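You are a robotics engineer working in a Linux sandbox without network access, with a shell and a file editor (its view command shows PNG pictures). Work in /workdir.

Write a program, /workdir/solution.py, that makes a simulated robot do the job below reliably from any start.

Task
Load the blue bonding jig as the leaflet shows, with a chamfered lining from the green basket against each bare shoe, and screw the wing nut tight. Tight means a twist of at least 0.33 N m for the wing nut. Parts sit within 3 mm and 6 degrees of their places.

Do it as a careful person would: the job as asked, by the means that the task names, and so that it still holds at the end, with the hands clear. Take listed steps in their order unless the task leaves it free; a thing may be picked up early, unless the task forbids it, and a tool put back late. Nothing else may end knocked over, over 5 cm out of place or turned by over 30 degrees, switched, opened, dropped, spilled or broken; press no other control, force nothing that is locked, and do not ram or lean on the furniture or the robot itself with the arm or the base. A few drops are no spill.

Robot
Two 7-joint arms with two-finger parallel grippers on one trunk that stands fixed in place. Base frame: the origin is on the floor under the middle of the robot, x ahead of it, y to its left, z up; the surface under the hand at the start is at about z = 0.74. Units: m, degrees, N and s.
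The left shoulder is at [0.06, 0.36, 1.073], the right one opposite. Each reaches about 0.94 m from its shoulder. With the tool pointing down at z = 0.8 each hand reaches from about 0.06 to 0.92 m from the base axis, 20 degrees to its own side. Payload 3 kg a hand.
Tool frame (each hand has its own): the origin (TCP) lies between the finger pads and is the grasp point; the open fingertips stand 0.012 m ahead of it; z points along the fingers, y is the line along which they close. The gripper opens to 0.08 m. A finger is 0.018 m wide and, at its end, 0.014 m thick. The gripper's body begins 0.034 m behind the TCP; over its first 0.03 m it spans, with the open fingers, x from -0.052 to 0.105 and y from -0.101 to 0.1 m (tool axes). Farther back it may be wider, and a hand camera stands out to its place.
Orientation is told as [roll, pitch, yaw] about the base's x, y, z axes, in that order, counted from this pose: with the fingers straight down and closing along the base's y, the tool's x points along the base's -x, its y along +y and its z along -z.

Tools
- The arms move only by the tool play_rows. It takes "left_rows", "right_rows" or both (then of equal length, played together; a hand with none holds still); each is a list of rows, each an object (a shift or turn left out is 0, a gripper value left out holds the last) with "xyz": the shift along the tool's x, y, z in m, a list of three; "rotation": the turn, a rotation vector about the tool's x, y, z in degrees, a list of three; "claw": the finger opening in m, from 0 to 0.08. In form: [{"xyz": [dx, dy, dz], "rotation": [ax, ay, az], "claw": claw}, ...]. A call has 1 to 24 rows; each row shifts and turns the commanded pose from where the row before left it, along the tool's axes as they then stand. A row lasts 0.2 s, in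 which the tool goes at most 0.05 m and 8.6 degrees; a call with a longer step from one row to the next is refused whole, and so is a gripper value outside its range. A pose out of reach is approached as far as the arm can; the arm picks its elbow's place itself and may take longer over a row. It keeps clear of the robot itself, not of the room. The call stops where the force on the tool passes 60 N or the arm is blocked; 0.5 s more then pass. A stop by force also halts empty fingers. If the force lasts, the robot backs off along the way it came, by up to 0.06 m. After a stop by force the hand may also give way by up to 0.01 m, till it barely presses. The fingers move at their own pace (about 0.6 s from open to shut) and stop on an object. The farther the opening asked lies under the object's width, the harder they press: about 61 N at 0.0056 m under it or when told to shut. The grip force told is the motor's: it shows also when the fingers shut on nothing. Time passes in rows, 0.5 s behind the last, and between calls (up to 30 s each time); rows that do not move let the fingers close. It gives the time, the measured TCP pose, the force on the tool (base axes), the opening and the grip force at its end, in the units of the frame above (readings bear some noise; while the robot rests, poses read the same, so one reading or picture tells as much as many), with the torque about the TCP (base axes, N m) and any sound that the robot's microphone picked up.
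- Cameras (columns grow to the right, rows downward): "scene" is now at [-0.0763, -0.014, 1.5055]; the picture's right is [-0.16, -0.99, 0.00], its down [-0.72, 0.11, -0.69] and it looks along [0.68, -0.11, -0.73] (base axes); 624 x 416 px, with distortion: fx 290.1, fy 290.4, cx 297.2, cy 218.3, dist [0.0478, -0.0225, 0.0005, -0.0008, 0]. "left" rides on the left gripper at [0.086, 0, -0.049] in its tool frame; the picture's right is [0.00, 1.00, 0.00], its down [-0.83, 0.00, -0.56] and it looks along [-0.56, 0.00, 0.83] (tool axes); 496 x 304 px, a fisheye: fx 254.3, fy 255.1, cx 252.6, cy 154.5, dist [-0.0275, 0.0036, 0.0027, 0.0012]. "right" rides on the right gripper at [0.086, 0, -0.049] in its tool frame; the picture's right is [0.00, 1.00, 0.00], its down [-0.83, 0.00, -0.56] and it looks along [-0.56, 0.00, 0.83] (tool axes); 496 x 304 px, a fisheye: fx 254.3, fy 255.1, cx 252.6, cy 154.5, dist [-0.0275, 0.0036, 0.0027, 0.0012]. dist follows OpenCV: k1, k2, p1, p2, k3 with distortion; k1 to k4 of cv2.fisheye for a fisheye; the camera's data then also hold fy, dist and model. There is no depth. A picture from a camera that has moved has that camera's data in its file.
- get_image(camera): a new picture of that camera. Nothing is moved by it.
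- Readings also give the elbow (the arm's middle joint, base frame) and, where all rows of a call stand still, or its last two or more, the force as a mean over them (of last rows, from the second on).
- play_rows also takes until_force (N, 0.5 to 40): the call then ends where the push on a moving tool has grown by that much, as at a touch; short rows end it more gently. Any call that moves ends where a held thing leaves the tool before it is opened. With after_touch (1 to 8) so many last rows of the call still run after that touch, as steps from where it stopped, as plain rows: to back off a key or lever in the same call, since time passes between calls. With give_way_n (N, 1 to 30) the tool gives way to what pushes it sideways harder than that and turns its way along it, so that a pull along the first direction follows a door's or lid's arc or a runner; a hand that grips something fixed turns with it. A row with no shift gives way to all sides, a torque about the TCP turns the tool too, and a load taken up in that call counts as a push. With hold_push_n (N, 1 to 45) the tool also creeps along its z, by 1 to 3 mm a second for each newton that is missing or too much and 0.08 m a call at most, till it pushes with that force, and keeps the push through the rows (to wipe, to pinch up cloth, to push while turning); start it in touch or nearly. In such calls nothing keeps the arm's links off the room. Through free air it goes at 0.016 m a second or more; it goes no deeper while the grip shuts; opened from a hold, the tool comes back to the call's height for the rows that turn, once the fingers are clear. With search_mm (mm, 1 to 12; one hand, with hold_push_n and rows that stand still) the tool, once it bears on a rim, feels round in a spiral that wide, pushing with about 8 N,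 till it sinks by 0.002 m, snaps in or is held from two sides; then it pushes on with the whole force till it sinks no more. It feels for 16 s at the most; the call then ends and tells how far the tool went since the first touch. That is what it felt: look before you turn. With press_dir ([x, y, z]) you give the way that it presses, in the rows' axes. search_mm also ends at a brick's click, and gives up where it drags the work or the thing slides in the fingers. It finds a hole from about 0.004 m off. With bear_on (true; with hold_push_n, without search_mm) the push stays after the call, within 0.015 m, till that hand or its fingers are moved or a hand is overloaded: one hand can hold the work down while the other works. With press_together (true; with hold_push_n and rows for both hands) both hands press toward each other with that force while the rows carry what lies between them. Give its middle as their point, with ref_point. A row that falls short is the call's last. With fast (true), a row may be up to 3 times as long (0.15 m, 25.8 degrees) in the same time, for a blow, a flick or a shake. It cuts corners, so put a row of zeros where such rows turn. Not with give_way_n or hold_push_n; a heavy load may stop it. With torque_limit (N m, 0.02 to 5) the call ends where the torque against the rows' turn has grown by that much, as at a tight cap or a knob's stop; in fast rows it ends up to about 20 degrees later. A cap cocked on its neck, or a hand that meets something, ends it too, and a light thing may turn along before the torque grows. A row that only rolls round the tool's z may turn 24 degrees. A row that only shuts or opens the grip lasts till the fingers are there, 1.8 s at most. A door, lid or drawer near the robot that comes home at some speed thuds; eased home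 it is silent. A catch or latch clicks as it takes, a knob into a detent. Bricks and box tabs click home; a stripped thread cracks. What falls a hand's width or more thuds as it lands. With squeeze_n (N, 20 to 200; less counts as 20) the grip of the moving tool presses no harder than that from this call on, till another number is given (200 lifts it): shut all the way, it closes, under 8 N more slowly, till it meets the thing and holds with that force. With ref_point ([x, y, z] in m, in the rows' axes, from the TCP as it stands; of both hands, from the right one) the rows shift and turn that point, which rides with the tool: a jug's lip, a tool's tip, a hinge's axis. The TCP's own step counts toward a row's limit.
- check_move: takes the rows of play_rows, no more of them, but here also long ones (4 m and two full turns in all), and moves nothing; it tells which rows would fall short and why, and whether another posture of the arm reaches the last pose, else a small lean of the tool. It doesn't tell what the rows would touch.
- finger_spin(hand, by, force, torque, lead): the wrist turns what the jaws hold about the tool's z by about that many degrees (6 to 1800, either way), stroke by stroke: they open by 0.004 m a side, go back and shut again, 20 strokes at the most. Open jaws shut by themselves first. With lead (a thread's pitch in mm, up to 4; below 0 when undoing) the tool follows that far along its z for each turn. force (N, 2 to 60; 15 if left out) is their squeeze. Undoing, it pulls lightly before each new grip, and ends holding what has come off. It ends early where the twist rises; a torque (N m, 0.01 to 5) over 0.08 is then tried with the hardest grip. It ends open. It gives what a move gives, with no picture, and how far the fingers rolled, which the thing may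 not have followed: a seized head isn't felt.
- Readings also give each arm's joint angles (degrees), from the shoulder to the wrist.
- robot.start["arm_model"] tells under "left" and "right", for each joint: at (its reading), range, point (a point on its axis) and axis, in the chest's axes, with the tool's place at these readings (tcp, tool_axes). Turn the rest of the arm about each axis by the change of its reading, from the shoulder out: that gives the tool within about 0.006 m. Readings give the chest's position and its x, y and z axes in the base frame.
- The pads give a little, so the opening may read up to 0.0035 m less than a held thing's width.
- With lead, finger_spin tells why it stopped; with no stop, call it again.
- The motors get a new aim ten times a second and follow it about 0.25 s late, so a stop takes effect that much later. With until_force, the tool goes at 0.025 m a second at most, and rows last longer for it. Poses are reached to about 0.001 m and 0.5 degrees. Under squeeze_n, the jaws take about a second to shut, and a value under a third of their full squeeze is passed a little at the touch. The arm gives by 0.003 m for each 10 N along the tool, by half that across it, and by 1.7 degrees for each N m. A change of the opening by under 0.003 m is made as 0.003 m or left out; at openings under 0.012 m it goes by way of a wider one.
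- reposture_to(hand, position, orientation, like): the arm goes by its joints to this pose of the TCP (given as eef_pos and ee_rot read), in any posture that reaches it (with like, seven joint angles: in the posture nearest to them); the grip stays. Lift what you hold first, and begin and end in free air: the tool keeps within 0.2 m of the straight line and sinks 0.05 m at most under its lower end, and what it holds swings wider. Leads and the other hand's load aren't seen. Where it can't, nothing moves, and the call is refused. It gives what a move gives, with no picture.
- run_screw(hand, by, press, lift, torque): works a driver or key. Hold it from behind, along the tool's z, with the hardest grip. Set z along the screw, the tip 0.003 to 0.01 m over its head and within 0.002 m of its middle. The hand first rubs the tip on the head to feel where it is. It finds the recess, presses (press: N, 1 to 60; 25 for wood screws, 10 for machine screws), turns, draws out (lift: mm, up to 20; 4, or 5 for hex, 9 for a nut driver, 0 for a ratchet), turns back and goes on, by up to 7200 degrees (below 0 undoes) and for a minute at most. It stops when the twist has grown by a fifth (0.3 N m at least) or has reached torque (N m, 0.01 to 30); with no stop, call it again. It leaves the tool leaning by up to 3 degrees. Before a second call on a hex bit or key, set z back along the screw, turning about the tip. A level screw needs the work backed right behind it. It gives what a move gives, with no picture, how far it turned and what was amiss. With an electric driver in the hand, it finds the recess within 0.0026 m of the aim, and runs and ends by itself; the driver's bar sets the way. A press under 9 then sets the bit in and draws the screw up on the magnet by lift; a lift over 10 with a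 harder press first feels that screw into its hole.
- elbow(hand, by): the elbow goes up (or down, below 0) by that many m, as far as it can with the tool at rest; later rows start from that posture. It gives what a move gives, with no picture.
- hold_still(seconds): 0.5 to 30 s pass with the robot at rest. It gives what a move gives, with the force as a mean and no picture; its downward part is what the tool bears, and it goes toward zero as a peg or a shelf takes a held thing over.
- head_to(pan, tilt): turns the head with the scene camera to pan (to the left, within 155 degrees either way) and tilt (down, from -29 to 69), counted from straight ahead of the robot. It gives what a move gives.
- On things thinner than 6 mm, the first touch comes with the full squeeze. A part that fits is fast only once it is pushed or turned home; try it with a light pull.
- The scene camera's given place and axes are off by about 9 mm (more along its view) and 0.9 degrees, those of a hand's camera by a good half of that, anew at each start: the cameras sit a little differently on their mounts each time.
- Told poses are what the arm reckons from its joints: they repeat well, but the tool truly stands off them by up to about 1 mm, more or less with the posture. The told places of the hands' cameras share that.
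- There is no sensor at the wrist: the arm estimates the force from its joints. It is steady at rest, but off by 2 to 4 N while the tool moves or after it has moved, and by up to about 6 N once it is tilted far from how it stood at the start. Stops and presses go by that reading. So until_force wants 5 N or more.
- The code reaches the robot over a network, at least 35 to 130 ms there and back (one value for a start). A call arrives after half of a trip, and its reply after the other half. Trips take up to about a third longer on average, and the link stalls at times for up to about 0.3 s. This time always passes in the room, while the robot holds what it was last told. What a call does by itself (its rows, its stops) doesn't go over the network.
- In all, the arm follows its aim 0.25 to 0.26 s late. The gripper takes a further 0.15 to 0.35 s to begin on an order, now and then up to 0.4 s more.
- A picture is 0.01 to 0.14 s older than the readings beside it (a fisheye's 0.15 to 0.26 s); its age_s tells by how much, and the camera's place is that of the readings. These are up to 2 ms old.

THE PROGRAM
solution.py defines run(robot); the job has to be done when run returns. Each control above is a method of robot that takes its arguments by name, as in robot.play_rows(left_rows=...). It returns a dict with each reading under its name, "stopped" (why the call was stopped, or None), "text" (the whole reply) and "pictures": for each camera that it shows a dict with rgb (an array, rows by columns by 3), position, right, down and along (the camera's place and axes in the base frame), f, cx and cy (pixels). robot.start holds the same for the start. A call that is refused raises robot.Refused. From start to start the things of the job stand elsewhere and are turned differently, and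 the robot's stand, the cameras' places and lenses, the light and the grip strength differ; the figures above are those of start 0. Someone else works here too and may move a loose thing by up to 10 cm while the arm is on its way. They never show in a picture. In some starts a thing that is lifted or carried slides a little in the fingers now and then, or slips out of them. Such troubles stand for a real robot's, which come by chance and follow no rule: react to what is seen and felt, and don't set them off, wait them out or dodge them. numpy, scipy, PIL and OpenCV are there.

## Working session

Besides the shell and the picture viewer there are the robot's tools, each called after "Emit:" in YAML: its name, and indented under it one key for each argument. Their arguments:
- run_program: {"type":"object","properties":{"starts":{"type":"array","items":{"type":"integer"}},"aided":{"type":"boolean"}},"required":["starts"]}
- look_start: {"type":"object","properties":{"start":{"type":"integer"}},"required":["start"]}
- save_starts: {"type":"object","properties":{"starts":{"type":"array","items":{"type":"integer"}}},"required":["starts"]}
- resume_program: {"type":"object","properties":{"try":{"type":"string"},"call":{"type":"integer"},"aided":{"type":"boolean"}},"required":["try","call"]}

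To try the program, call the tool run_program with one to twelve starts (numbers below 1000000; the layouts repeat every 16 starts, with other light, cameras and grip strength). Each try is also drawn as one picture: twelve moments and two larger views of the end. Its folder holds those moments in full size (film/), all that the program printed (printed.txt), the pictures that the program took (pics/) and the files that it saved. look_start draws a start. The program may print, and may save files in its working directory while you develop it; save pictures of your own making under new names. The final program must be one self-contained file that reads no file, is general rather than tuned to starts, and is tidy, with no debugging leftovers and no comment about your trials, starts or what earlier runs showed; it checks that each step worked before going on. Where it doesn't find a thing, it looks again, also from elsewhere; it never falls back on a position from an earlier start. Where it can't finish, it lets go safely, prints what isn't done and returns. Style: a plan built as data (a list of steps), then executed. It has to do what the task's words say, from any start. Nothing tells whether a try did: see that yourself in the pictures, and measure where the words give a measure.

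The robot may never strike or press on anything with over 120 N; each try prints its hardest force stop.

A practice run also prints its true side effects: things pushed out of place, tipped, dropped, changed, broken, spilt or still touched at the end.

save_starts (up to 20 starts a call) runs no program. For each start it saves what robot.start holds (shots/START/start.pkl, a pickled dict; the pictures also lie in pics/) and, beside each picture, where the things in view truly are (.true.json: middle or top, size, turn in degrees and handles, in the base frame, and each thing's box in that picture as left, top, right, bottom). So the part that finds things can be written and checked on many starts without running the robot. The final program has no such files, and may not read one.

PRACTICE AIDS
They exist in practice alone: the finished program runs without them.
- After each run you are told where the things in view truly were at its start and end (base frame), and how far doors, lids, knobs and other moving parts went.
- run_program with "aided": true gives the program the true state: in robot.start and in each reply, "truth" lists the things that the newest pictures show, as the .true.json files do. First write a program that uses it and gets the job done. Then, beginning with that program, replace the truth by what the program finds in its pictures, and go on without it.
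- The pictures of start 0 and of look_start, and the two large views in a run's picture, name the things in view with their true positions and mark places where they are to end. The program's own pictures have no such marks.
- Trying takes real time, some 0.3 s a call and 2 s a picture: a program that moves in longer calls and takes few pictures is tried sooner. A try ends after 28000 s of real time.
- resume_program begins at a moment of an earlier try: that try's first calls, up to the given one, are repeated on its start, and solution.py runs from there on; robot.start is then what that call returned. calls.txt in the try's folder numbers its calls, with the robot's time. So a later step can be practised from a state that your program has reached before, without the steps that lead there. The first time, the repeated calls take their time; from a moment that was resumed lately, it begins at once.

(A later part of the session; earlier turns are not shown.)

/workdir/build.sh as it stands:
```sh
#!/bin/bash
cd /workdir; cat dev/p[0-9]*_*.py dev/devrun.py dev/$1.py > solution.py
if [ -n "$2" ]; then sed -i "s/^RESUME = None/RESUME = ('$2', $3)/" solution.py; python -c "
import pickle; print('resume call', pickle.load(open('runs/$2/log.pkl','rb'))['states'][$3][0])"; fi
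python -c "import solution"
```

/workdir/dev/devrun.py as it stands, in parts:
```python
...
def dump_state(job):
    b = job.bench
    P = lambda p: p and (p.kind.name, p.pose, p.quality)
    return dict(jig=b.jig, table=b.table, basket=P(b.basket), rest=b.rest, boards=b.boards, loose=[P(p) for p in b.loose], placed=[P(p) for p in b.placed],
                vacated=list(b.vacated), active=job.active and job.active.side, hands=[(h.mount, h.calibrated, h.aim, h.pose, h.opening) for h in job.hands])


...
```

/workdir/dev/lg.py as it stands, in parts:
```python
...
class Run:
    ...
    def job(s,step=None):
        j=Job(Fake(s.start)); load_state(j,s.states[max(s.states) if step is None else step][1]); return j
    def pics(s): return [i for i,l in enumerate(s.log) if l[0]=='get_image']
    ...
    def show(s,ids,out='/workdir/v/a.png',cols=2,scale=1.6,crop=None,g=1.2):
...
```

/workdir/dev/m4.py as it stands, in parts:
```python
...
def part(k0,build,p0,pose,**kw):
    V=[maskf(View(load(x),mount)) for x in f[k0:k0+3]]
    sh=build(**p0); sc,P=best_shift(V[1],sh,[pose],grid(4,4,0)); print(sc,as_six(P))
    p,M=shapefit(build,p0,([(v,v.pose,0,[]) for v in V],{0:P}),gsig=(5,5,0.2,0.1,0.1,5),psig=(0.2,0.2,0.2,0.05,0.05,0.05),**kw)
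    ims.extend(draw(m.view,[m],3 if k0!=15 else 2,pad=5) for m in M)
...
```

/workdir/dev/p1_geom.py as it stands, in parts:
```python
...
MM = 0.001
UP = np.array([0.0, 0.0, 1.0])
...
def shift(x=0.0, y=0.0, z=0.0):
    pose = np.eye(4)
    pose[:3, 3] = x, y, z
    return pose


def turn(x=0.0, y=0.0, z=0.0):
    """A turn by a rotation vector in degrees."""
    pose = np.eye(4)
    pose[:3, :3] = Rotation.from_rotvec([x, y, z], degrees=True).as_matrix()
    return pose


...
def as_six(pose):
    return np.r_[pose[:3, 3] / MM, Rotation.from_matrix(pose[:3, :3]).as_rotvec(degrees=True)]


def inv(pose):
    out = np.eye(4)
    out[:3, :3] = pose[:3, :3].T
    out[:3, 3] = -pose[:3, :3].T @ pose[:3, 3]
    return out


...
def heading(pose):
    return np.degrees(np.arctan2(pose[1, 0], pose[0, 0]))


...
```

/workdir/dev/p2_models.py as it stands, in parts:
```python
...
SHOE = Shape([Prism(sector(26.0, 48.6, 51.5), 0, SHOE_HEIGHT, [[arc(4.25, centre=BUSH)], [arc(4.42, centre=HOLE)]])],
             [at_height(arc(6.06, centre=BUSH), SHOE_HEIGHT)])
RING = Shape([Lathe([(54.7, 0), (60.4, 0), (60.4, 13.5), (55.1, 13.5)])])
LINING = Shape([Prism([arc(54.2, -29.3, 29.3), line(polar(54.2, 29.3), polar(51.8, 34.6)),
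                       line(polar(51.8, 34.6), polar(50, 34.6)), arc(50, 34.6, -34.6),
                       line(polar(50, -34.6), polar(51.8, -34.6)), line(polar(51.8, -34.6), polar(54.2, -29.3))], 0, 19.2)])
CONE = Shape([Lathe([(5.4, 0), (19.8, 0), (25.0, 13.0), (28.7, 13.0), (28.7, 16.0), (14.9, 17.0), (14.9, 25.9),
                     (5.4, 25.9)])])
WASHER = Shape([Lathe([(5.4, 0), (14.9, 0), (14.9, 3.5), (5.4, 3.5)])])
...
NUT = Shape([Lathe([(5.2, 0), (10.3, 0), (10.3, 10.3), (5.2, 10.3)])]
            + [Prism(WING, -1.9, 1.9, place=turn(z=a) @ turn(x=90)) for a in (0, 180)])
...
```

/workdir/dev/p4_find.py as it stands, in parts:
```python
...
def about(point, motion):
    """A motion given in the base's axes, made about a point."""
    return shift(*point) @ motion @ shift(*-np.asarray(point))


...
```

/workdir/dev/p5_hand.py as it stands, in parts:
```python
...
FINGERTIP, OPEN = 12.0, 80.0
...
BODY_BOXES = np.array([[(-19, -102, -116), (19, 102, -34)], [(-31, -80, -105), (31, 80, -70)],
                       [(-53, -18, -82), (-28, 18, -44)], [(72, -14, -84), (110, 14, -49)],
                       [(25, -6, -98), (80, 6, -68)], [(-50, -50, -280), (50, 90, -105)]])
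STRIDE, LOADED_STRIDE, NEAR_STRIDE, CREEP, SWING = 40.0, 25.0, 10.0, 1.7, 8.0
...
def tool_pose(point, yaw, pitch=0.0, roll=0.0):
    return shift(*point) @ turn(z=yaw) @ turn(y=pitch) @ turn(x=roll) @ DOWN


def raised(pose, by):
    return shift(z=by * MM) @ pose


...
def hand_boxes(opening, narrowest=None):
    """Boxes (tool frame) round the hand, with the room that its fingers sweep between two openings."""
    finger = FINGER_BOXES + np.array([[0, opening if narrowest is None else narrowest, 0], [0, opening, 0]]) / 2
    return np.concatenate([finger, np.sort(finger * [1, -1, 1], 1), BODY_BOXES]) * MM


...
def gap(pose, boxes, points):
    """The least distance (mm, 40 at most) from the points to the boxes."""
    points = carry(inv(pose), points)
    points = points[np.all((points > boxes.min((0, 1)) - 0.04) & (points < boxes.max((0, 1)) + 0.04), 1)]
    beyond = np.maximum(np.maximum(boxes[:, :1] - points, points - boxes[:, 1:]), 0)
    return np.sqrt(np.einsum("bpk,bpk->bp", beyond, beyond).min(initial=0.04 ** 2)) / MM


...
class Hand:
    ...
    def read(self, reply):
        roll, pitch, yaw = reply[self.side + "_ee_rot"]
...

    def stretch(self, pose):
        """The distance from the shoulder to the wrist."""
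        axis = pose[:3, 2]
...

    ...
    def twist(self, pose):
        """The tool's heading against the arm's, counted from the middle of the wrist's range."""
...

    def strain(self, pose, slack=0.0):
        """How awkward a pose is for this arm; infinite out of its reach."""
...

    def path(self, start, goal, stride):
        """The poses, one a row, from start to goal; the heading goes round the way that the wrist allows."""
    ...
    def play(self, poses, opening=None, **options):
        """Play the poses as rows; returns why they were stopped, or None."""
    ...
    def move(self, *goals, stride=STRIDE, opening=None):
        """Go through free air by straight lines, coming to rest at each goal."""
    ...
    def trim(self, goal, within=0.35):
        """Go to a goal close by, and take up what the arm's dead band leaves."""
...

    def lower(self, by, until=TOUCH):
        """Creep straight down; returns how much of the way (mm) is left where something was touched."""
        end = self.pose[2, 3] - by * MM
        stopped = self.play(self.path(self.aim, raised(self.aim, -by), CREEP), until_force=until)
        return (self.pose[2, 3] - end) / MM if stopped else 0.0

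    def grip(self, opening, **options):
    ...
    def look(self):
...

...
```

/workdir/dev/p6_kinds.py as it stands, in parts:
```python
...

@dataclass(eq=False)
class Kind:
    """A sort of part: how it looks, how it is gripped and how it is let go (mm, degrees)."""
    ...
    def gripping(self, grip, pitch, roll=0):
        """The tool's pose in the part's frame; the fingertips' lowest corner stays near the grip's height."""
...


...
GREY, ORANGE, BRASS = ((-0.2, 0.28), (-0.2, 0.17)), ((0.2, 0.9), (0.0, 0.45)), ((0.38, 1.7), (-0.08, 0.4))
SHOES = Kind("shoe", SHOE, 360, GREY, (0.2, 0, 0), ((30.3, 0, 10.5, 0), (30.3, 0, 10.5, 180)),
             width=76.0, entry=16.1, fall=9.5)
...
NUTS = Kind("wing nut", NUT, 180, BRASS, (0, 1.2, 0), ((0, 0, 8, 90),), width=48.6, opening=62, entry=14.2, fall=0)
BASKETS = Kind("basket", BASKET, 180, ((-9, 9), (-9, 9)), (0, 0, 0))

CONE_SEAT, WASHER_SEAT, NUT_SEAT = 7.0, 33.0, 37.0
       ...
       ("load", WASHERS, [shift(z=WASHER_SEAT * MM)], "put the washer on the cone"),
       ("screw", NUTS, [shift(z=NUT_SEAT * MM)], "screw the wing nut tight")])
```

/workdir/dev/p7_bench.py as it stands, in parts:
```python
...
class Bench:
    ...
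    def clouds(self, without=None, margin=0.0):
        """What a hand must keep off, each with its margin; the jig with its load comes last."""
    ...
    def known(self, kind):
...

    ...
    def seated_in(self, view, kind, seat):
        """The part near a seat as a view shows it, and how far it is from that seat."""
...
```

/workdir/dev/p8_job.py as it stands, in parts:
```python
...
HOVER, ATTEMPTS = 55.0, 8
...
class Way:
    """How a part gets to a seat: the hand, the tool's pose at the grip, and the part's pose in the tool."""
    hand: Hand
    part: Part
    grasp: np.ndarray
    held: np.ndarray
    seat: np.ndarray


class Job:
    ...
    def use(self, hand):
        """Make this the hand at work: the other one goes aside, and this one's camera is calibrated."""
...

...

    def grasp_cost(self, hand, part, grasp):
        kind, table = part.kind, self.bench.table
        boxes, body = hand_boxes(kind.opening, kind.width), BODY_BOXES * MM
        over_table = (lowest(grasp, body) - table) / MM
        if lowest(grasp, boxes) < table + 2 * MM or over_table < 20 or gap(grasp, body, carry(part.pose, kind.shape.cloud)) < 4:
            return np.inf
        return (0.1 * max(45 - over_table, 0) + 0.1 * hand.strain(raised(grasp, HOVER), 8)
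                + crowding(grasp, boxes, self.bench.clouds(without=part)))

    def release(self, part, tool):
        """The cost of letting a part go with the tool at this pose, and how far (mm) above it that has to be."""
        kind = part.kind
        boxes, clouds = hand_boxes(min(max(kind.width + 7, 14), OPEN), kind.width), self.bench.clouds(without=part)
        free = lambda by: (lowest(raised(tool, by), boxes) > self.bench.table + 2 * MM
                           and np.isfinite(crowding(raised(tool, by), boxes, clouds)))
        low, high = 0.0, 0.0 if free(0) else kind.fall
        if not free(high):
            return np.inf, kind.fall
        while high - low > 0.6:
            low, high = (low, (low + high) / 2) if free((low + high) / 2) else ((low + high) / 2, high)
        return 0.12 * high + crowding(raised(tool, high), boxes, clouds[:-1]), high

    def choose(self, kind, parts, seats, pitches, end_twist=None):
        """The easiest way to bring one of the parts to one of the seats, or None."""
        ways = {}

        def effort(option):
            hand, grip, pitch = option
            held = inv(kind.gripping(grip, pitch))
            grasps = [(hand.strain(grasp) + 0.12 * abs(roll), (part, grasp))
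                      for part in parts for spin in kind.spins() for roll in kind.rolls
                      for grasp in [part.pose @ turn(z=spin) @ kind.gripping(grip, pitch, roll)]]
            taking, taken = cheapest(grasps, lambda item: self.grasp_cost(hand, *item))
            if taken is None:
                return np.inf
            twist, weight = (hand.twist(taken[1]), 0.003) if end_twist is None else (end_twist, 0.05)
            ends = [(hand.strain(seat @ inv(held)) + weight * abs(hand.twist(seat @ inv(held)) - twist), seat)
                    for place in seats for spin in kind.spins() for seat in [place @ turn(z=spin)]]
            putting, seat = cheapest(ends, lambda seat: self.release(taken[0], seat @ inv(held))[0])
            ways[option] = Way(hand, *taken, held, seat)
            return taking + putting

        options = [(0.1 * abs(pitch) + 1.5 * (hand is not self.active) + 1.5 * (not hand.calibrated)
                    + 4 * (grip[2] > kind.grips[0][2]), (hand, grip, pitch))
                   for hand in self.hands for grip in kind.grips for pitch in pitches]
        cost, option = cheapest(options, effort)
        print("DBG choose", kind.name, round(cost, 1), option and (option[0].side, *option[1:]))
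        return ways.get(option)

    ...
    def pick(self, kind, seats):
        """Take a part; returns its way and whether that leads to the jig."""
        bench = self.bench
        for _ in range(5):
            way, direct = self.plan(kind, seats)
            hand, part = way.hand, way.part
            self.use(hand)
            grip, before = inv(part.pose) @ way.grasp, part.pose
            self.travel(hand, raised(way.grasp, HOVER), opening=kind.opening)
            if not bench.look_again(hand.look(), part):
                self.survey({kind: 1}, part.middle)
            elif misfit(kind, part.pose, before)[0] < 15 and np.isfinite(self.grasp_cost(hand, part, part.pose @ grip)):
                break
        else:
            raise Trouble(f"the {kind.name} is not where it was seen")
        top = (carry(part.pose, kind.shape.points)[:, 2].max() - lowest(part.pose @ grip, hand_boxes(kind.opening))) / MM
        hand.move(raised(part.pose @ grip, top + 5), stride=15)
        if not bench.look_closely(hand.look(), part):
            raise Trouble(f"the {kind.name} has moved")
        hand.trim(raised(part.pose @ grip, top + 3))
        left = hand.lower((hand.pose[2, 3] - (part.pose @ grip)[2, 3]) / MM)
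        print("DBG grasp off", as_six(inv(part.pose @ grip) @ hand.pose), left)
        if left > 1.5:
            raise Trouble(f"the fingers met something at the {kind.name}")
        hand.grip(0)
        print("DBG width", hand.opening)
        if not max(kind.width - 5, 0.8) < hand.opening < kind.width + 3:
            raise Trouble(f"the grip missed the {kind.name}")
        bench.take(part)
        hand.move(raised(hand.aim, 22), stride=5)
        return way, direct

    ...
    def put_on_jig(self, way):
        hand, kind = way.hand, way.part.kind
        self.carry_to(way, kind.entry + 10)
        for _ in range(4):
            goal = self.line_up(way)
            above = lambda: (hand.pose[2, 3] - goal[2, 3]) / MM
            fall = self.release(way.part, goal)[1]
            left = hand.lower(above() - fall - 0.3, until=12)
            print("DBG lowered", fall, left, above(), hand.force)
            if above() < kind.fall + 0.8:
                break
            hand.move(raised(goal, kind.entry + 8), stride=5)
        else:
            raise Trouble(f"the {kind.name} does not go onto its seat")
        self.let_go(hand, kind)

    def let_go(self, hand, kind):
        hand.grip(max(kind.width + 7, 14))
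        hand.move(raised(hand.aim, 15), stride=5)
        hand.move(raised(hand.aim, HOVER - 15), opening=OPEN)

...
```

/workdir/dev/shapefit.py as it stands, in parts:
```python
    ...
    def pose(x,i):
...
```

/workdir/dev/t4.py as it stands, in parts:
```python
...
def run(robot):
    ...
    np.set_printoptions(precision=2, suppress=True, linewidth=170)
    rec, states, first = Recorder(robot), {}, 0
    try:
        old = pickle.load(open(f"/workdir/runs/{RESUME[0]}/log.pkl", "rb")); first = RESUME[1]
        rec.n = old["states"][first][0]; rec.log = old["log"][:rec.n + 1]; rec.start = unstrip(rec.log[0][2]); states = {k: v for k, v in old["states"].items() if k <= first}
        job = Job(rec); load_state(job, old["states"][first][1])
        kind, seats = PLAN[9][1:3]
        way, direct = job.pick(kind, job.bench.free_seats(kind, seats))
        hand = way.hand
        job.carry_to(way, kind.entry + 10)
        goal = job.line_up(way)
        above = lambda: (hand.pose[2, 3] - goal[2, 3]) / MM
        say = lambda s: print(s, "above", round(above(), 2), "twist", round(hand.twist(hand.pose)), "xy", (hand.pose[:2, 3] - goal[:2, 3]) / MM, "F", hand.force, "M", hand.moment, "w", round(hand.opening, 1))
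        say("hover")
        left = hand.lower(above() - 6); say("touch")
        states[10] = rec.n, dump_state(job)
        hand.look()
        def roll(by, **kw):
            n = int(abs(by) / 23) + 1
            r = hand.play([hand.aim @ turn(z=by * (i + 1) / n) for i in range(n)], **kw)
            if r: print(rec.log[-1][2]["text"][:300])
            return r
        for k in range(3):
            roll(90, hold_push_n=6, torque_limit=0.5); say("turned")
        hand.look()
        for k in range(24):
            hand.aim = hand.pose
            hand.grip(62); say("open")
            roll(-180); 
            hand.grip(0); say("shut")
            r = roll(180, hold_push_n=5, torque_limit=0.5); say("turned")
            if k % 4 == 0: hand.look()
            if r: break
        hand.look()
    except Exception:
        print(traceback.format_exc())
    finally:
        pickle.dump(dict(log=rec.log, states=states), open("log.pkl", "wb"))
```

View /workdir/v/a.png

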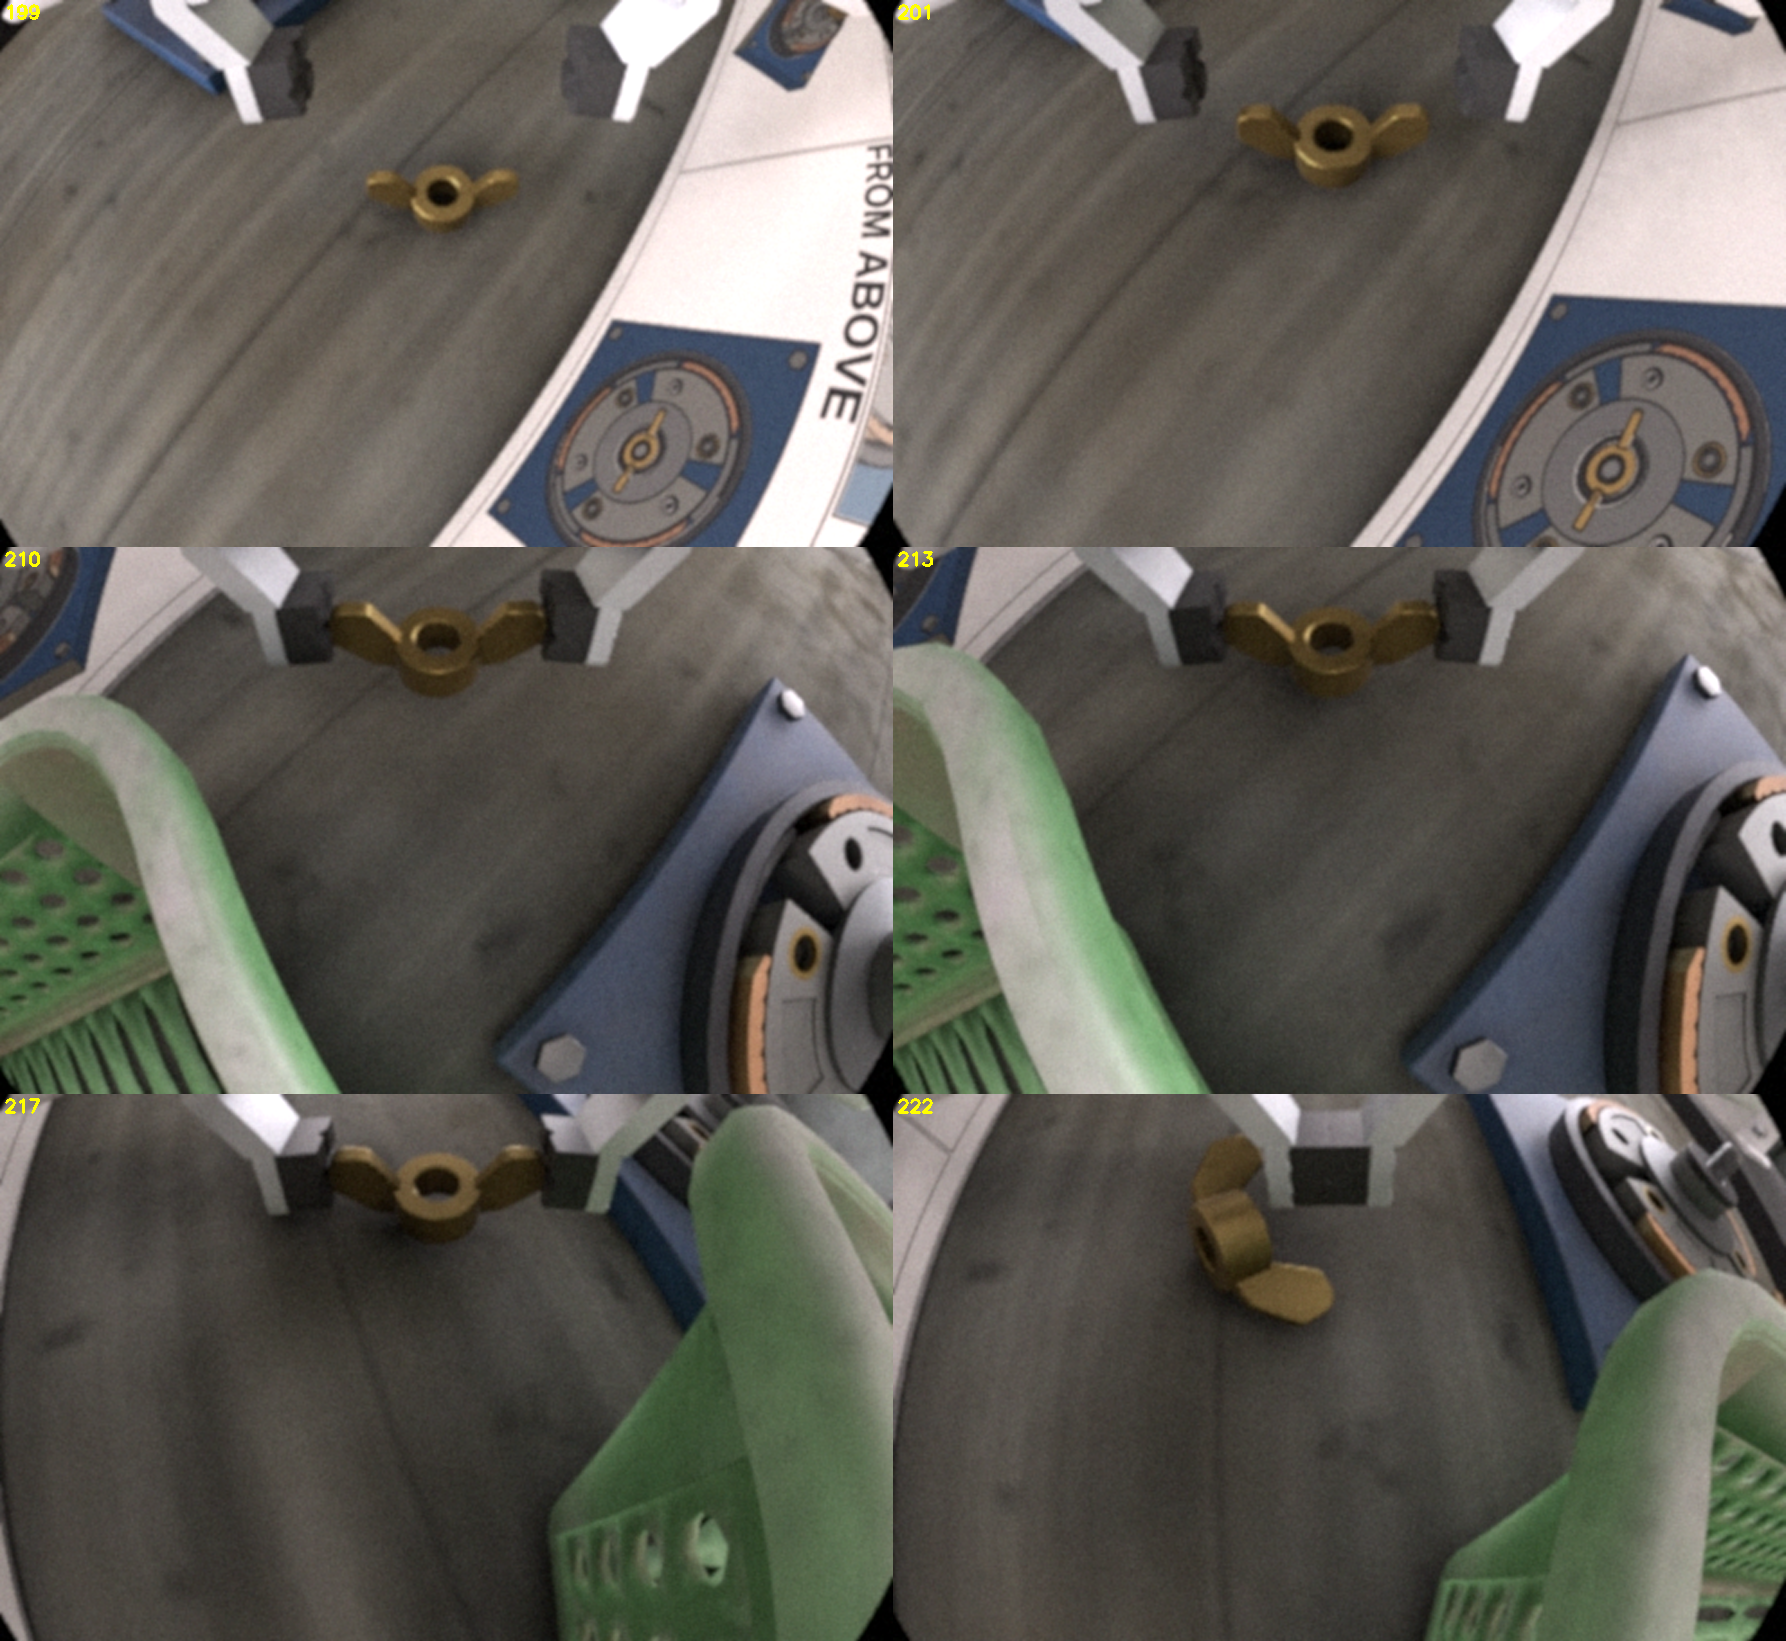

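```bash
cd /workdir/dev && cat > d4.py <<'EOF'
from lg import *
r=Run('013_start3'); j=r.job(9); b=j.bench; nut=b.known(NUTS)[0]; print(as_six(nut.pose),b.table)
for B in b.boards: F=B[B[:,2]<b.table+MM]; print(F[0],F[-1])
for h in j.hands:
  for spin in (0,180):
    g=nut.pose@turn(z=spin)@NUTS.gripping(NUTS.grips[0],0)
    boxes=hand_boxes(62,48.6)
    print(h.side,spin,h.stretch(g),h.stretch(raised(g,HOVER)),h.twist(g),h.strain(g),j.grasp_cost(h,nut,g),[round(gap(g,boxes,p),1) for p,m in b.clouds(without=nut)])
EOF
python d4.py
```

```text
[694.4  -64.98 741.07   0.     0.    38.39] 0.7410666464018654
[0.75 0.2  0.74] [ 0.78 -0.29  0.74]
[ 0.79 -0.37  0.74] [ 0.8  -0.79  0.74]
right 0 0.6205281649696376 0.6136088749931867 48.462002464086254 0.193848009856345 inf [np.float64(5.8), np.float64(40.0), np.float64(40.0), np.float64(40.0), np.float64(40.0)]
right 180 0.6205281649696376 0.6136088749931867 -131.53799753591375 0.526151990143655 inf [np.float64(5.8), np.float64(40.0), np.float64(35.3), np.float64(40.0), np.float64(40.0)]
left 0 0.6838317692053028 0.6775592495884928 -142.7822832555379 1.7627175932872876 inf [np.float64(5.8), np.float64(40.0), np.float64(40.0), np.float64(40.0), np.float64(40.0)]
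left 180 0.6838317692053028 0.6775592495884928 37.21771674446214 1.3404593272429846 inf [np.float64(5.8), np.float64(40.0), np.float64(35.3), np.float64(40.0), np.float64(40.0)]
```

```bash
cd /workdir/dev && python - <<'EOF'
s=open('p6_kinds.py').read()
a=s.index('@dataclass(eq=False)\nclass Kind'); b=s.index('@dataclass(eq=False)\nclass Part')
s=s[:a]+'''@dataclass(frozen=True)
class Grip:
    """A hold on a part (mm, degrees)."""
    place: tuple                    # of the fingertips, in the part's frame
    yaw: float                      # the tool's heading there
    width: float                    # the opening with the part between the pads
    opening: float                  # the opening before the grip
    cost: float = 0.0

    @property
    def loose(self):
        return min(max(self.width + 7, 14), OPEN)

    def pose(self, pitch=0.0, roll=0.0):
        """The tool's pose in the part's frame; the fingertips' lowest corner stays near the grip's height."""
        place = (self.place + 6 * abs(np.sin(np.radians(pitch))) * UP) * MM
        return tool_pose(place, self.yaw, pitch, roll) @ shift(z=-FINGERTIP * MM)


@dataclass(eq=False)
class Kind:
    """A sort of part: how it looks, how it is gripped and how it is let go (mm, degrees)."""
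    name: str
    shape: Shape
    period: float                   # it looks the same after this turn; 0 if it is round
    hues: tuple                     # the ranges of its yellowness and redness
    tint: tuple                     # weights of the tints in which it stands out from the ground
    grips: tuple = ()
    entry: float = 0.0              # the height over its seat at which it can first touch the jig
    fall: float = 0.0               # the greatest height over its seat at which it may be let go
    pitches: tuple = (0, 8, -8, 16, -16, 24, 32)
    rolls: tuple = (0,)
    floors: tuple = (0,)            # the heights over the table at which it is looked for

    def spins(self):
        return np.arange(0, 360, self.period or 15)


'''+s[b:]
a=s.index('SHOES = Kind'); b=s.index('BASKETS = Kind')
s=s[:a]+'''SHOES = Kind("shoe", SHOE, 360, GREY, (0.2, 0, 0), [Grip((30.3, 0, 10.5), yaw, 76.0, OPEN) for yaw in (0, 180)],
             entry=16.1, fall=9.5)
RINGS = Kind("clamp ring", RING, 0, GREY, (-0.4, 0, 0), [Grip((0, 57.6, 7), yaw, 6.3, 24) for yaw in (0, 180)],
             entry=19.5, fall=17)
LININGS = Kind("lining", LINING, 360, ORANGE, (0, 0.6, 1.4), [Grip((51.7, 0, 12), yaw, 4.5, 22) for yaw in (90, 270)],
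               entry=19.5, fall=11.5, pitches=(0, 6, 12, 18, -6), floors=(3,),
               rolls=(0, 5, -5, 10, -10, 14, -14, 18, -18, 23, -23))
CONES = Kind("spreader cone", CONE, 0, GREY, (0, 0, 0), [Grip((0, 0, 18.5), 0, 29.5, 44)], entry=44.2, fall=20)
WASHERS = Kind("washer", WASHER, 0, GREY, (-0.2, -0.3, 0),
               [Grip((0, 0, -2.5), 0, 29.0, 44), Grip((0, 0, 1.2), 0, 29.0, 44, cost=4)],
               entry=18.2, fall=9, floors=(12, 0))
BY_THE_WINGS = Grip((0, 0, 8), 90, 48.6, 62)
NUTS = Kind("wing nut", NUT, 180, BRASS, (0, 1.2, 0), [BY_THE_WINGS, Grip((0, 0, 3), 0, 20.3, 36, cost=2)], entry=14.2)
'''+s[b:]
open('p6_kinds.py','w').write(s)

s=open('p8_job.py').read()
s=s.replace('''    """How a part gets to a seat: the hand, the tool's pose at the grip, and the part's pose in the tool."""
    hand: Hand
    part: Part
''','''    """How a part gets to a seat: grasp is the tool's pose at the grip, held the part's pose in the tool."""
    hand: Hand
    grip: Grip
    part: Part
''')
s=s.replace('''    def grasp_cost(self, hand, part, grasp):
        kind, table = part.kind, self.bench.table
        boxes, body = hand_boxes(kind.opening, kind.width), BODY_BOXES * MM''','''    def grasp_cost(self, hand, grip, part, grasp):
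        kind, table = part.kind, self.bench.table
        boxes, body = hand_boxes(grip.opening, grip.width), BODY_BOXES * MM''')
s=s.replace('def release(self, part, tool):','def release(self, grip, part, tool):')
s=s.replace('hand_boxes(min(max(kind.width + 7, 14), OPEN), kind.width)','hand_boxes(grip.loose, grip.width)')
s=s.replace('inv(kind.gripping(grip, pitch))','inv(grip.pose(pitch))').replace('kind.gripping(grip, pitch, roll)','grip.pose(pitch, roll)')
s=s.replace('self.grasp_cost(hand, *item)','self.grasp_cost(hand, grip, *item)').replace('self.release(taken[0],','self.release(grip, taken[0],')
s=s.replace('Way(hand, *taken','Way(hand, grip, *taken').replace('''1.5 * (not hand.calibrated)
                    + 4 * (grip[2] > kind.grips[0][2]), (hand''','''1.5 * (not hand.calibrated) + grip.cost,
                    (hand''')
s=s.replace('''            hand, part = way.hand, way.part
            self.use(hand)
            grip, before = inv(part.pose) @ way.grasp, part.pose''','''            hand, grip, part = way.hand, way.grip, way.part
            self.use(hand)
            hold, before = inv(part.pose) @ way.grasp, part.pose''')
s=s.replace('part.pose @ grip)','part.pose @ hold)').replace('part.pose @ grip,','part.pose @ hold,').replace('self.grasp_cost(hand, part,','self.grasp_cost(hand, grip, part,')
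s=s.replace('kind.opening','grip.opening').replace('max(kind.width - 5, 0.8) < hand.opening < kind.width + 3','max(grip.width - 4, 0.8) < hand.opening < grip.width + 3')
s=s.replace('self.release(way.part, goal)','self.release(way.grip, way.part, goal)').replace('self.let_go(hand, kind)','self.let_go(hand, way.grip)')
s=s.replace('''    def let_go(self, hand, kind):
        hand.grip(max(kind.width + 7, 14))''','''    def let_go(self, hand, grip):
        hand.grip(grip.loose)''')
open('p8_job.py','w').write(s)
s=open('t4.py').read()
s=s.replace("        hand = way.hand\n","        hand = way.hand; assert direct\n")
s=s.replace("""        for k in range(24):
            hand.aim = hand.pose
            hand.grip(62); say("open")
            roll(-180); 
""","""        for k in range(24):
            hand.aim = hand.pose
            hand.grip(62); say("open")
            if k == 0:
                hand.move(raised(hand.aim, 25)); roll(-90); hand.look(); hand.move(raised(hand.aim, -20), stride=5)
            roll(-180) 
""").replace("""print(rec.log[-1][2]["text"][:300])""","print(r)").replace("""            roll(90, hold_push_n=6, torque_limit=0.5); say("turned")
""","""            r = roll(90, hold_push_n=6, torque_limit=0.5); say("turned"); assert not r
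""")
open('t4.py','w').write(s)
EOF
grep -n "kind.width\|kind.opening\|gripping" p*.py; cd .. && ./build.sh t4 013_start3 9
```

```text
resume call 197
```

Emit:
resume_program:
  try: "013_start3"
  call: 197

```text
start 3: the program ran to its end; ended at 431 s after 65 calls; force stops 0; side effects: bj cone is still touched; bj nut is still touched; picture: runs/015_start3/film.png
truly, at the start (base frame, m): clamp ring middle [0.567, -0.209, 0.748], turned 20.0 degrees; spreader cone middle [0.651, 0.012, 0.754], turned 90.0 degrees; chamfered lining middle [0.494, 0.206, 0.754], turned -22.0 degrees; bare clutch shoe middle [0.37, -0.128, 0.751], turned -116.0 degrees; chamfered lining middle [0.549, 0.201, 0.754], turned -15.0 degrees; bare clutch shoe middle [0.424, -0.227, 0.751], turned -97.0 degrees; chamfered lining middle [0.599, 0.176, 0.754], turned -8.0 degrees; bare clutch shoe middle [0.33, -0.221, 0.751], turned -162.0 degrees; thick washer middle [0.341, 0.02, 0.755], turned 89.0 degrees; wing nut middle [0.695, -0.064, 0.752], turned 39.0 degrees; green basket middle [0.55, 0.195, 0.779], turned -16.0 degrees; leaflet middle [0.851, 0.004, 0.873], turned -87.0 degrees; red-taped bundle middle [0.496, -0.36, 0.751], turned 79.0 degrees; washer rest middle [0.341, 0.02, 0.747], turned -91.0 degrees; blue-taped bundle middle [0.617, -0.41, 0.751], turned -99.0 degrees
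truly, at the end (base frame, m): clamp ring middle [0.503, -0.008, 0.762], turned 34.0 degrees; spreader cone middle [0.503, -0.008, 0.775], turned 61.0 degrees; chamfered lining middle [0.456, -0.008, 0.765], turned 179.0 degrees; bare clutch shoe middle [0.471, -0.008, 0.765], turned -179.0 degrees; chamfered lining middle [0.526, -0.049, 0.765], turned -62.0 degrees; bare clutch shoe middle [0.519, -0.036, 0.765], turned -59.0 degrees; chamfered lining middle [0.525, 0.034, 0.765], turned 61.0 degrees; bare clutch shoe middle [0.518, 0.021, 0.765], turned 61.0 degrees; thick washer middle [0.502, -0.008, 0.79], turned 75.0 degrees; wing nut middle [0.502, -0.008, 0.804], turned 39.0 degrees; washer rest middle [0.341, 0.02, 0.747], turned -91.0 degrees; green basket middle [0.551, 0.196, 0.779], turned -16.0 degrees; leaflet middle [0.851, 0.004, 0.873], turned -87.0 degrees; red-taped bundle middle [0.496, -0.36, 0.751], turned 79.0 degrees; blue-taped bundle middle [0.617, -0.41, 0.751], turned -99.0 degrees
 [-1.03  0.86] F [-2.6  2.6  3.3] M [-0.33  0.23 -0.11] w 48.6
open above 9.07 twist -92 xy [-1.03  0.86] F [ 2.   0.6 -1. ] M [ 0.03  0.2  -0.05] w 61.6
shut above 8.07 twist 89 xy [0.67 1.06] F [1.5 1.7 0.9] M [ 0.13  0.03 -0.08] w 48.6
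turned above 7.17 twist -91 xy [-0.93  0.66] F [-3.6  0.5  3.8] M [ 0.18  0.01 -0.07] w 48.6
open above 7.17 twist -91 xy [-0.93  0.56] F [ 0.2 -0.7 -1. ] M [ 0.2  -0.04 -0.09] w 61.6
shut above 5.97 twist 89 xy [0.07 0.96] F [1.3 3.1 0.6] M [-0.13  0.09 -0.13] w 48.9
turned above 5.07 twist -91 xy [-0.53  0.76] F [-4.2  2.   3.3] M [-0.13 -0.01 -0.08] w 48.9
open above 5.07 twist -91 xy [-0.53  0.76] F [-0.6  0.8 -0.5] M [-0.09 -0.02 -0.09] w 61.9
shut above 3.37 twist 89 xy [0.77 1.06] F [ 0.5  2.5 -0.2] M [ 0.05  0.02 -0.23] w 48.9
turned above 2.67 twist -91 xy [-1.03  0.66] F [-5.6  1.   5. ] M [ 0.05  0.31 -0.04] w 48.9
   [240] picture
open above 2.77 twist -91 xy [-1.03  0.56] F [ 0.3 -0.3 -0.5] M [ 0.05  0.01 -0.07] w 61.9
shut above 0.77 twist 89 xy [0.57 0.96] F [ 1.   3.8 -0.5] M [ 0.02  0.03 -0.11] w 49.4
turned above 0.07 twist -91 xy [-0.73  0.96] F [-6.9 -3.1  6.8] M [0.11 0.2  0.  ] w 49.4
open above 0.07 twist -91 xy [-0.73  0.86] F [ 0.4 -1.8  0.8] M [0.28 0.04 0.02] w 62.4
shut above -0.93 twist 89 xy [0.27 0.96] F [1.3 3.7 0.6] M [-0.02  0.11 -0.08] w 49.4
turned above -1.63 twist -91 xy [-0.53  0.86] F [-5.9  0.8  5.4] M [ 0.09  0.29 -0.01] w 49.4
open above -1.63 twist -91 xy [-0.63  0.86] F [0.2 0.4 0.6] M [ 0.    0.09 -0.04] w 62.4
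shut above -2.43 twist 89 xy [0.37 0.86] F [2.1 6.7 0.8] M [ 0.29 -0.03 -0.2 ] w 49.7
turned above -3.23 twist -91 xy [-0.93  0.96] F [-5.4  0.7  7.9] M [-0.23  0.42 -0.13] w 49.7
open above -3.33 twist -91 xy [-0.93  0.86] F [1.1 0.2 0.7] M [ 0.06  0.15 -0.1 ] w 61.6
shut above -4.53 twist 89 xy [0.77 0.96] F [-1.   2.1  2. ] M [ 0.21 -0.05 -0.1 ] w 49.7
turned above -5.23 twist -91 xy [-1.13  0.96] F [-4.3 -1.4  3.7] M [ 0.21  0.29 -0.13] w 49.7
   [257] picture
open above -5.23 twist -91 xy [-1.13  0.86] F [ 0.7 -2.1  0. ] M [ 0.36  0.08 -0.14] w 61.6
shut above -6.73 twist 89 xy [0.67 0.86] F [0.3 5.4 0.6] M [ 0.02 -0.23 -0.06] w 48.9
   [261] stopped: stopped in row 4 (right hand): the held thing left the tool; the commanded pose is now the measured one
stopped in row 4 (right hand): the held thing left the tool; the commanded pose is now the measured one
turned above -15.43 twist 39 xy [ 1.27 -1.04] F [ 5.9  4.8 -0.4] M [-0.79  0.65 -0.12] w 32.5
   [262] picture
```

```bash
cd /workdir && grep -v "^left_\|picture" runs/015_start3/printed.txt | sed 's/np.float64//g' | cut -c1-200 | head -24; cd dev; python - <<'EOF'
from lg import *
r=Run('015_start3'); P=r.pics(); print(P[-9:])
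r.show(P[-8:],cols=2,scale=2.5,crop=(100,0,400,170))
print(r.log[214][2]['text'][:1500])
EOF
```

```text
DBG choose wing nut 6.0 ('right', Grip(place=(0, 0, 3), yaw=0, width=20.3, opening=36, cost=2), 0)
DBG again wing nut 1.61 [-0.68 -0.18  0.06  0.   -0.    0.63]
DBG close 0.87 415 [ 0.18 -0.05  0.03 -0.   -0.   -0.24]
DBG grasp off [ 0.01  0.87  0.36  0.    0.1  -0.22] 0.0
DBG width 20.299999999999997
DBG held 0.65 318 [-0.4  -0.14 -0.18  0.09 -0.49  1.54]
DBG held 0.59 343 [-5.1  -0.15  2.84 -0.23 -5.69  0.51]
DBG line up [-0.27 -0.32 -0.36 -0.14 -0.04  0.08] [-0.82 -0.2  -0.01 -0.2  -0.9   2.05]
hover above 17.07 twist 89 xy [-0.13 -0.04] F [ 0.9  0.1 -0.1] M [ 0.04  0.21 -0.08] w 20.3
   [209] stopped: stopped in row 6 (right hand): the force on the tool changed by as much as was asked; the commanded pose now lies on the row's line, as far along as the tool got
touch above 10.37 twist 89 xy [0.57 0.86] F [2.3 0.1 0.3] M [ 0.    0.15 -0.03] w 20.3
turned above 9.77 twist -1 xy [-0.13  0.26] F [-0.5 -0.9  4.8] M [-0.1   0.39 -0.02] w 20.3
turned above 9.47 twist -91 xy [-0.93  1.06] F [-3.2 -0.6  4.6] M [-0.13 -0.01  0.02] w 20.3
turned above 9.07 twist 179 xy [-0.23  1.46] F [-1.7  1.1  3.9] M [ 0.07  0.39 -0.02] w 20.3
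open above 9.07 twist 179 xy [-0.23  1.46] F [ 0.4 -0.7  0.3] M [ 0.09 -0.03 -0.05] w 61.6
shut above 12.07 twist 89 xy [0.37 0.86] F [ 2.   3.3 -0.5] M [ 0.05  0.14 -0.15] w 48.6
turned above 11.17 twist -91 xy [-0.53  1.06] F [-2.5  5.9  1.3] M [-0.71  0.02 -0.16] w 48.6
open above 11.07 twist -91 xy [-0.53  1.06] F [-0.8  0.8  0.6] M [-0.01 -0.11 -0.19] w 61.6
shut above 10.17 twist 89 xy [0.57 1.16] F [0.8 2.3 1.1] M [ 0.16  0.02 -0.1 ] w 48.6
turned above 9.07 twist -91 xy [-1.03  0.86] F [-2.6  2.6  3.3] M [-0.33  0.23 -0.11] w 48.6
open above 9.07 twist -92 xy [-1.03  0.86] F [ 2.   0.6 -1. ] M [ 0.03  0.2  -0.05] w 61.6
shut above 8.07 twist 89 xy [0.67 1.06] F [1.5 1.7 0.9] M [ 0.13  0.03 -0.08] w 48.6
turned above 7.17 twist -91 xy [-0.93  0.66] F [-3.6  0.5  3.8] M [ 0.18  0.01 -0.07] w 48.6
open above 7.17 twist -91 xy [-0.93  0.56] F [ 0.2 -0.7 -1. ] M [ 0.2  -0.04 -0.09] w 61.6
[201, 207, 210, 214, 218, 223, 240, 257, 262]
taken
```

View /workdir/v/a.png

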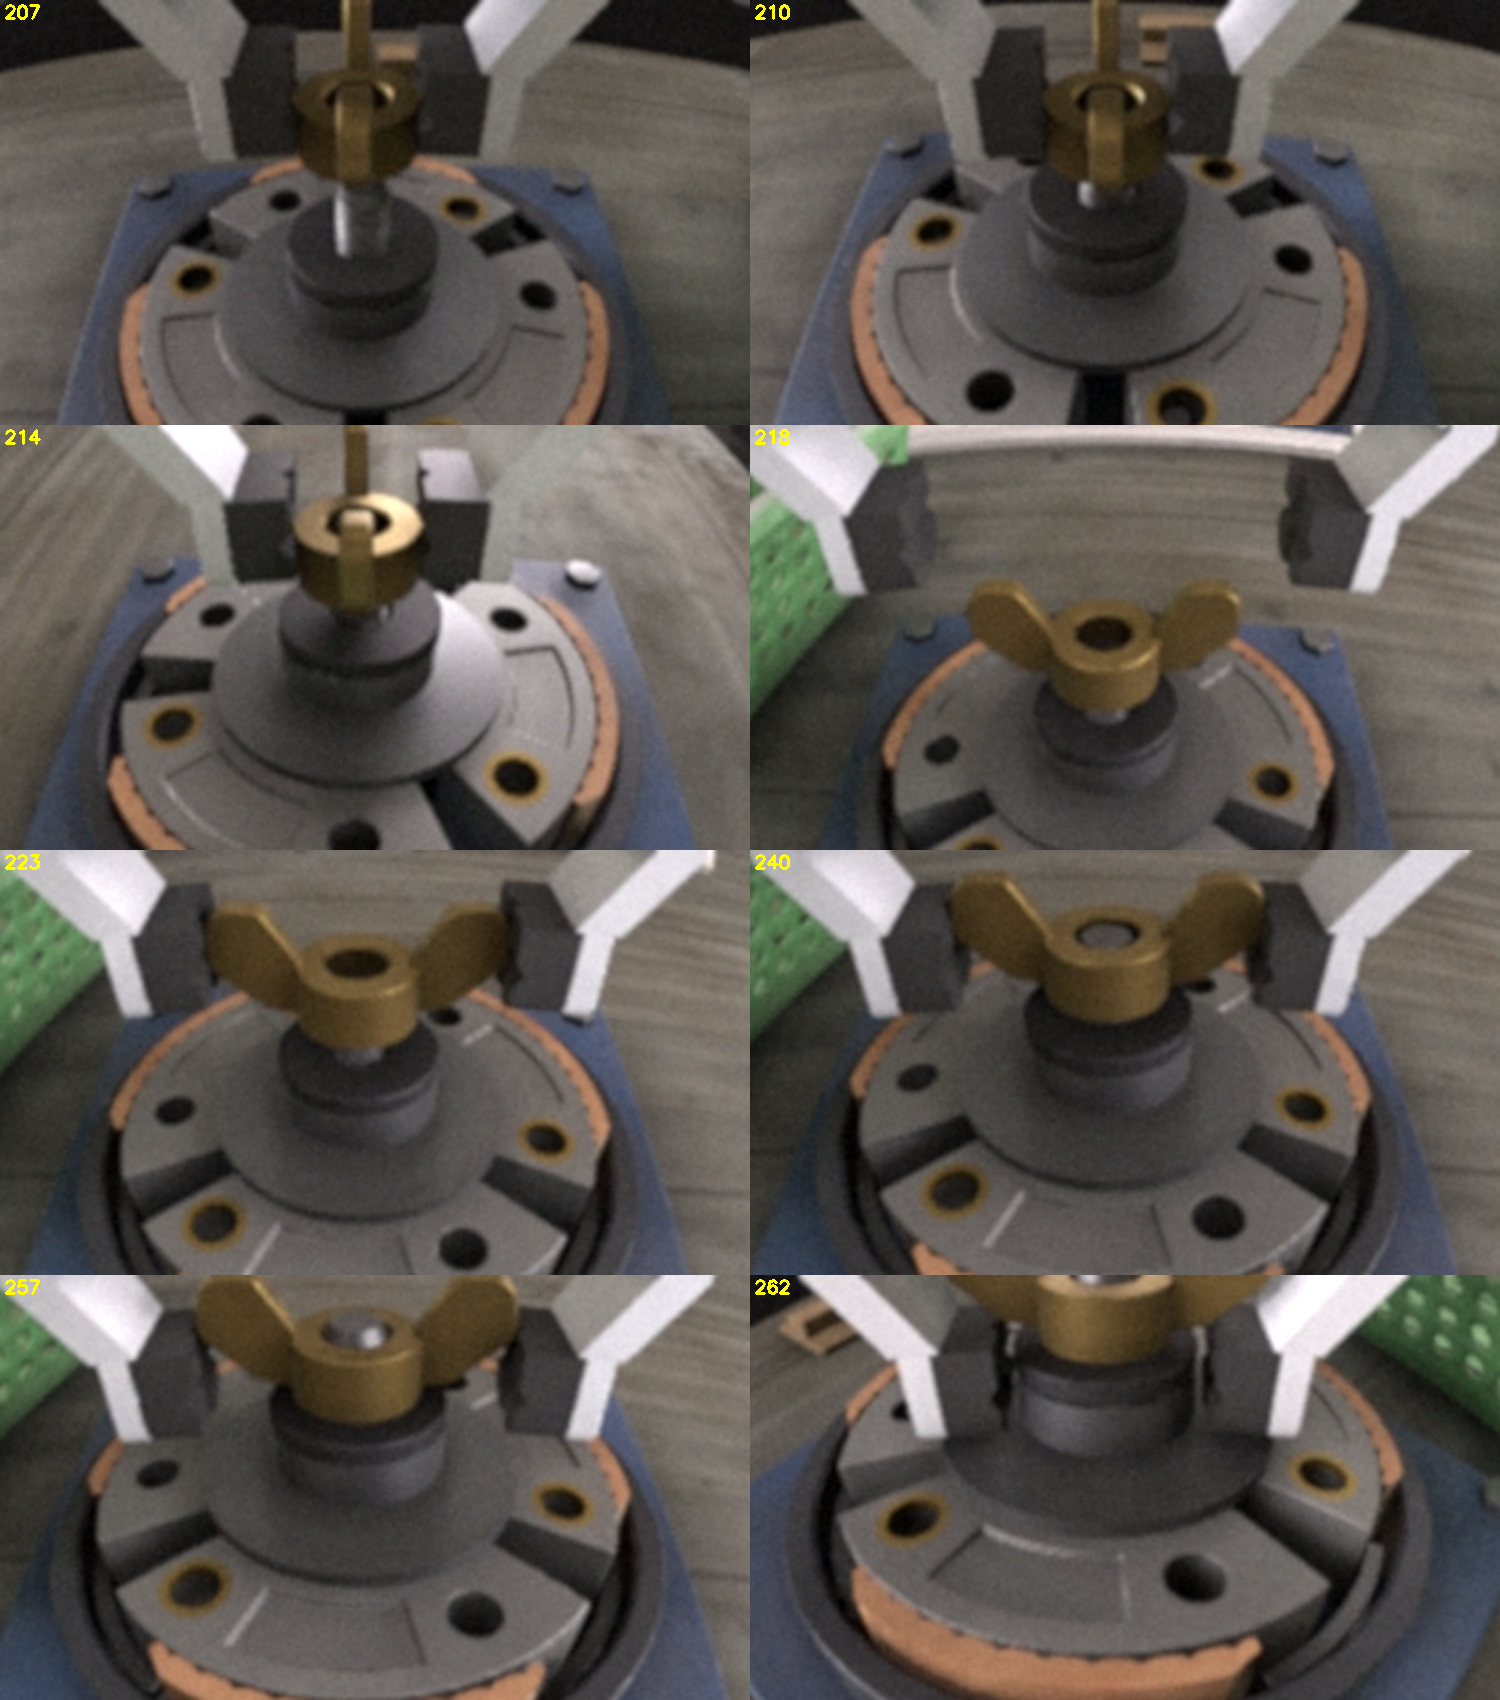

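```bash
cd /workdir/dev && python - <<'EOF'
s=open('p5_hand.py').read()
s=s.replace('''        end = self.pose[2, 3] - by * MM
        stopped = self.play(self.path(self.aim, raised(self.aim, -by), CREEP), until_force=until)
        return (self.pose[2, 3] - end) / MM if stopped else 0.0
''','''        start, end = self.aim, self.pose[2, 3] - by * MM
        stopped = self.play(self.path(start, raised(start, -by), CREEP), until_force=until)
        if stopped and "row's line" in stopped:
            self.aim = raised(start, (self.pose[2, 3] - start[2, 3]) / MM)
        return (self.pose[2, 3] - end) / MM if stopped else 0.0

    def roll(self, by, step=23.0, lead=0.0, **options):
        """Turn clockwise about the fingers' axis, advancing by lead (mm) for each full turn."""
        angles = np.linspace(0, by, int(abs(by) / step) + 2)[1:]
        return self.play([self.aim @ shift(z=lead * MM * a / 360) @ turn(z=a) for a in angles], **options)
''')
open('p5_hand.py','w').write(s)
s=open('p6_kinds.py').read()
s=s.replace('("screw", NUTS, [shift(z=NUT_SEAT * MM)],','("screw", NUTS, [shift(z=NUT_SEAT * MM) @ turn(z=a) for a in range(0, 180, 15)],')
open('p6_kinds.py','w').write(s)
s=open('t4.py').read()
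a=s.index("        left = hand.lower(above() - 6)"); b=s.index("    except Exception")
s=s[:a]+'''        left = hand.lower(above() - 6); say("touch")
        stud = (goal @ way.held)[:3, 3]
        z = above(); start = raised(hand.aim, -1.5); by = hand.twist(hand.aim) + 90
        r = hand.play([raised(about(stud, turn(z=-a)) @ start, -1.5 * a / 360) for a in np.linspace(0, by, int(by / 8) + 2)], torque_limit=0.5); say("first"); assert not r
        z = above()
        nut = shift(*stud) @ shift(z=z * MM) @ turn(z=heading(hand.pose @ way.held))
        job.let_go(hand, way.grip)
        part, mis = job.bench.seated_in(hand.look(), kind, nut); print("nut", part.quality, as_six(inv(nut) @ part.pose))
        tools = [nut @ turn(z=a) @ BY_THE_WINGS.pose() for a in (0, 180)]
        tool = [t for t in tools if -60 < hand.twist(t) <= 120][0]
        hand.move(raised(tool, 20), opening=62); hand.lower(20); hand.trim(tool)
        while z > 1.5:
            hand.grip(0); say("shut")
            by = hand.twist(hand.aim) + 90
            r = hand.roll(by, lead=1.5, torque_limit=0.5); z -= 1.5 * by / 360; say("turned z=%.2f" % z); assert not r
            hand.grip(62); hand.roll(-180)
        states[10] = rec.n, dump_state(job)
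        for k in range(6):
            say("open"); hand.grip(0); say("shut"); m0 = hand.moment[2]
            for i in range(12):
                hand.roll(15, step=3, lead=1.5); z -= 1.5 * 15 / 360; say("   z=%.2f" % z)
                if hand.moment[2] - m0 > 0.8: break
            else:
                hand.grip(62); hand.roll(-180); continue
            break
        print(rec.log[-1][2]["text"])
        job.let_go(hand, BY_THE_WINGS); say("free")
        hand.look(); print([t for t in rec.log[-1][2].get("truth", []) if "nut" in t["name"]])
'''+s[b:]
open('t4.py','w').write(s)
EOF
cd .. && ./build.sh t4 013_start3 9
```

```text
resume call 197
```

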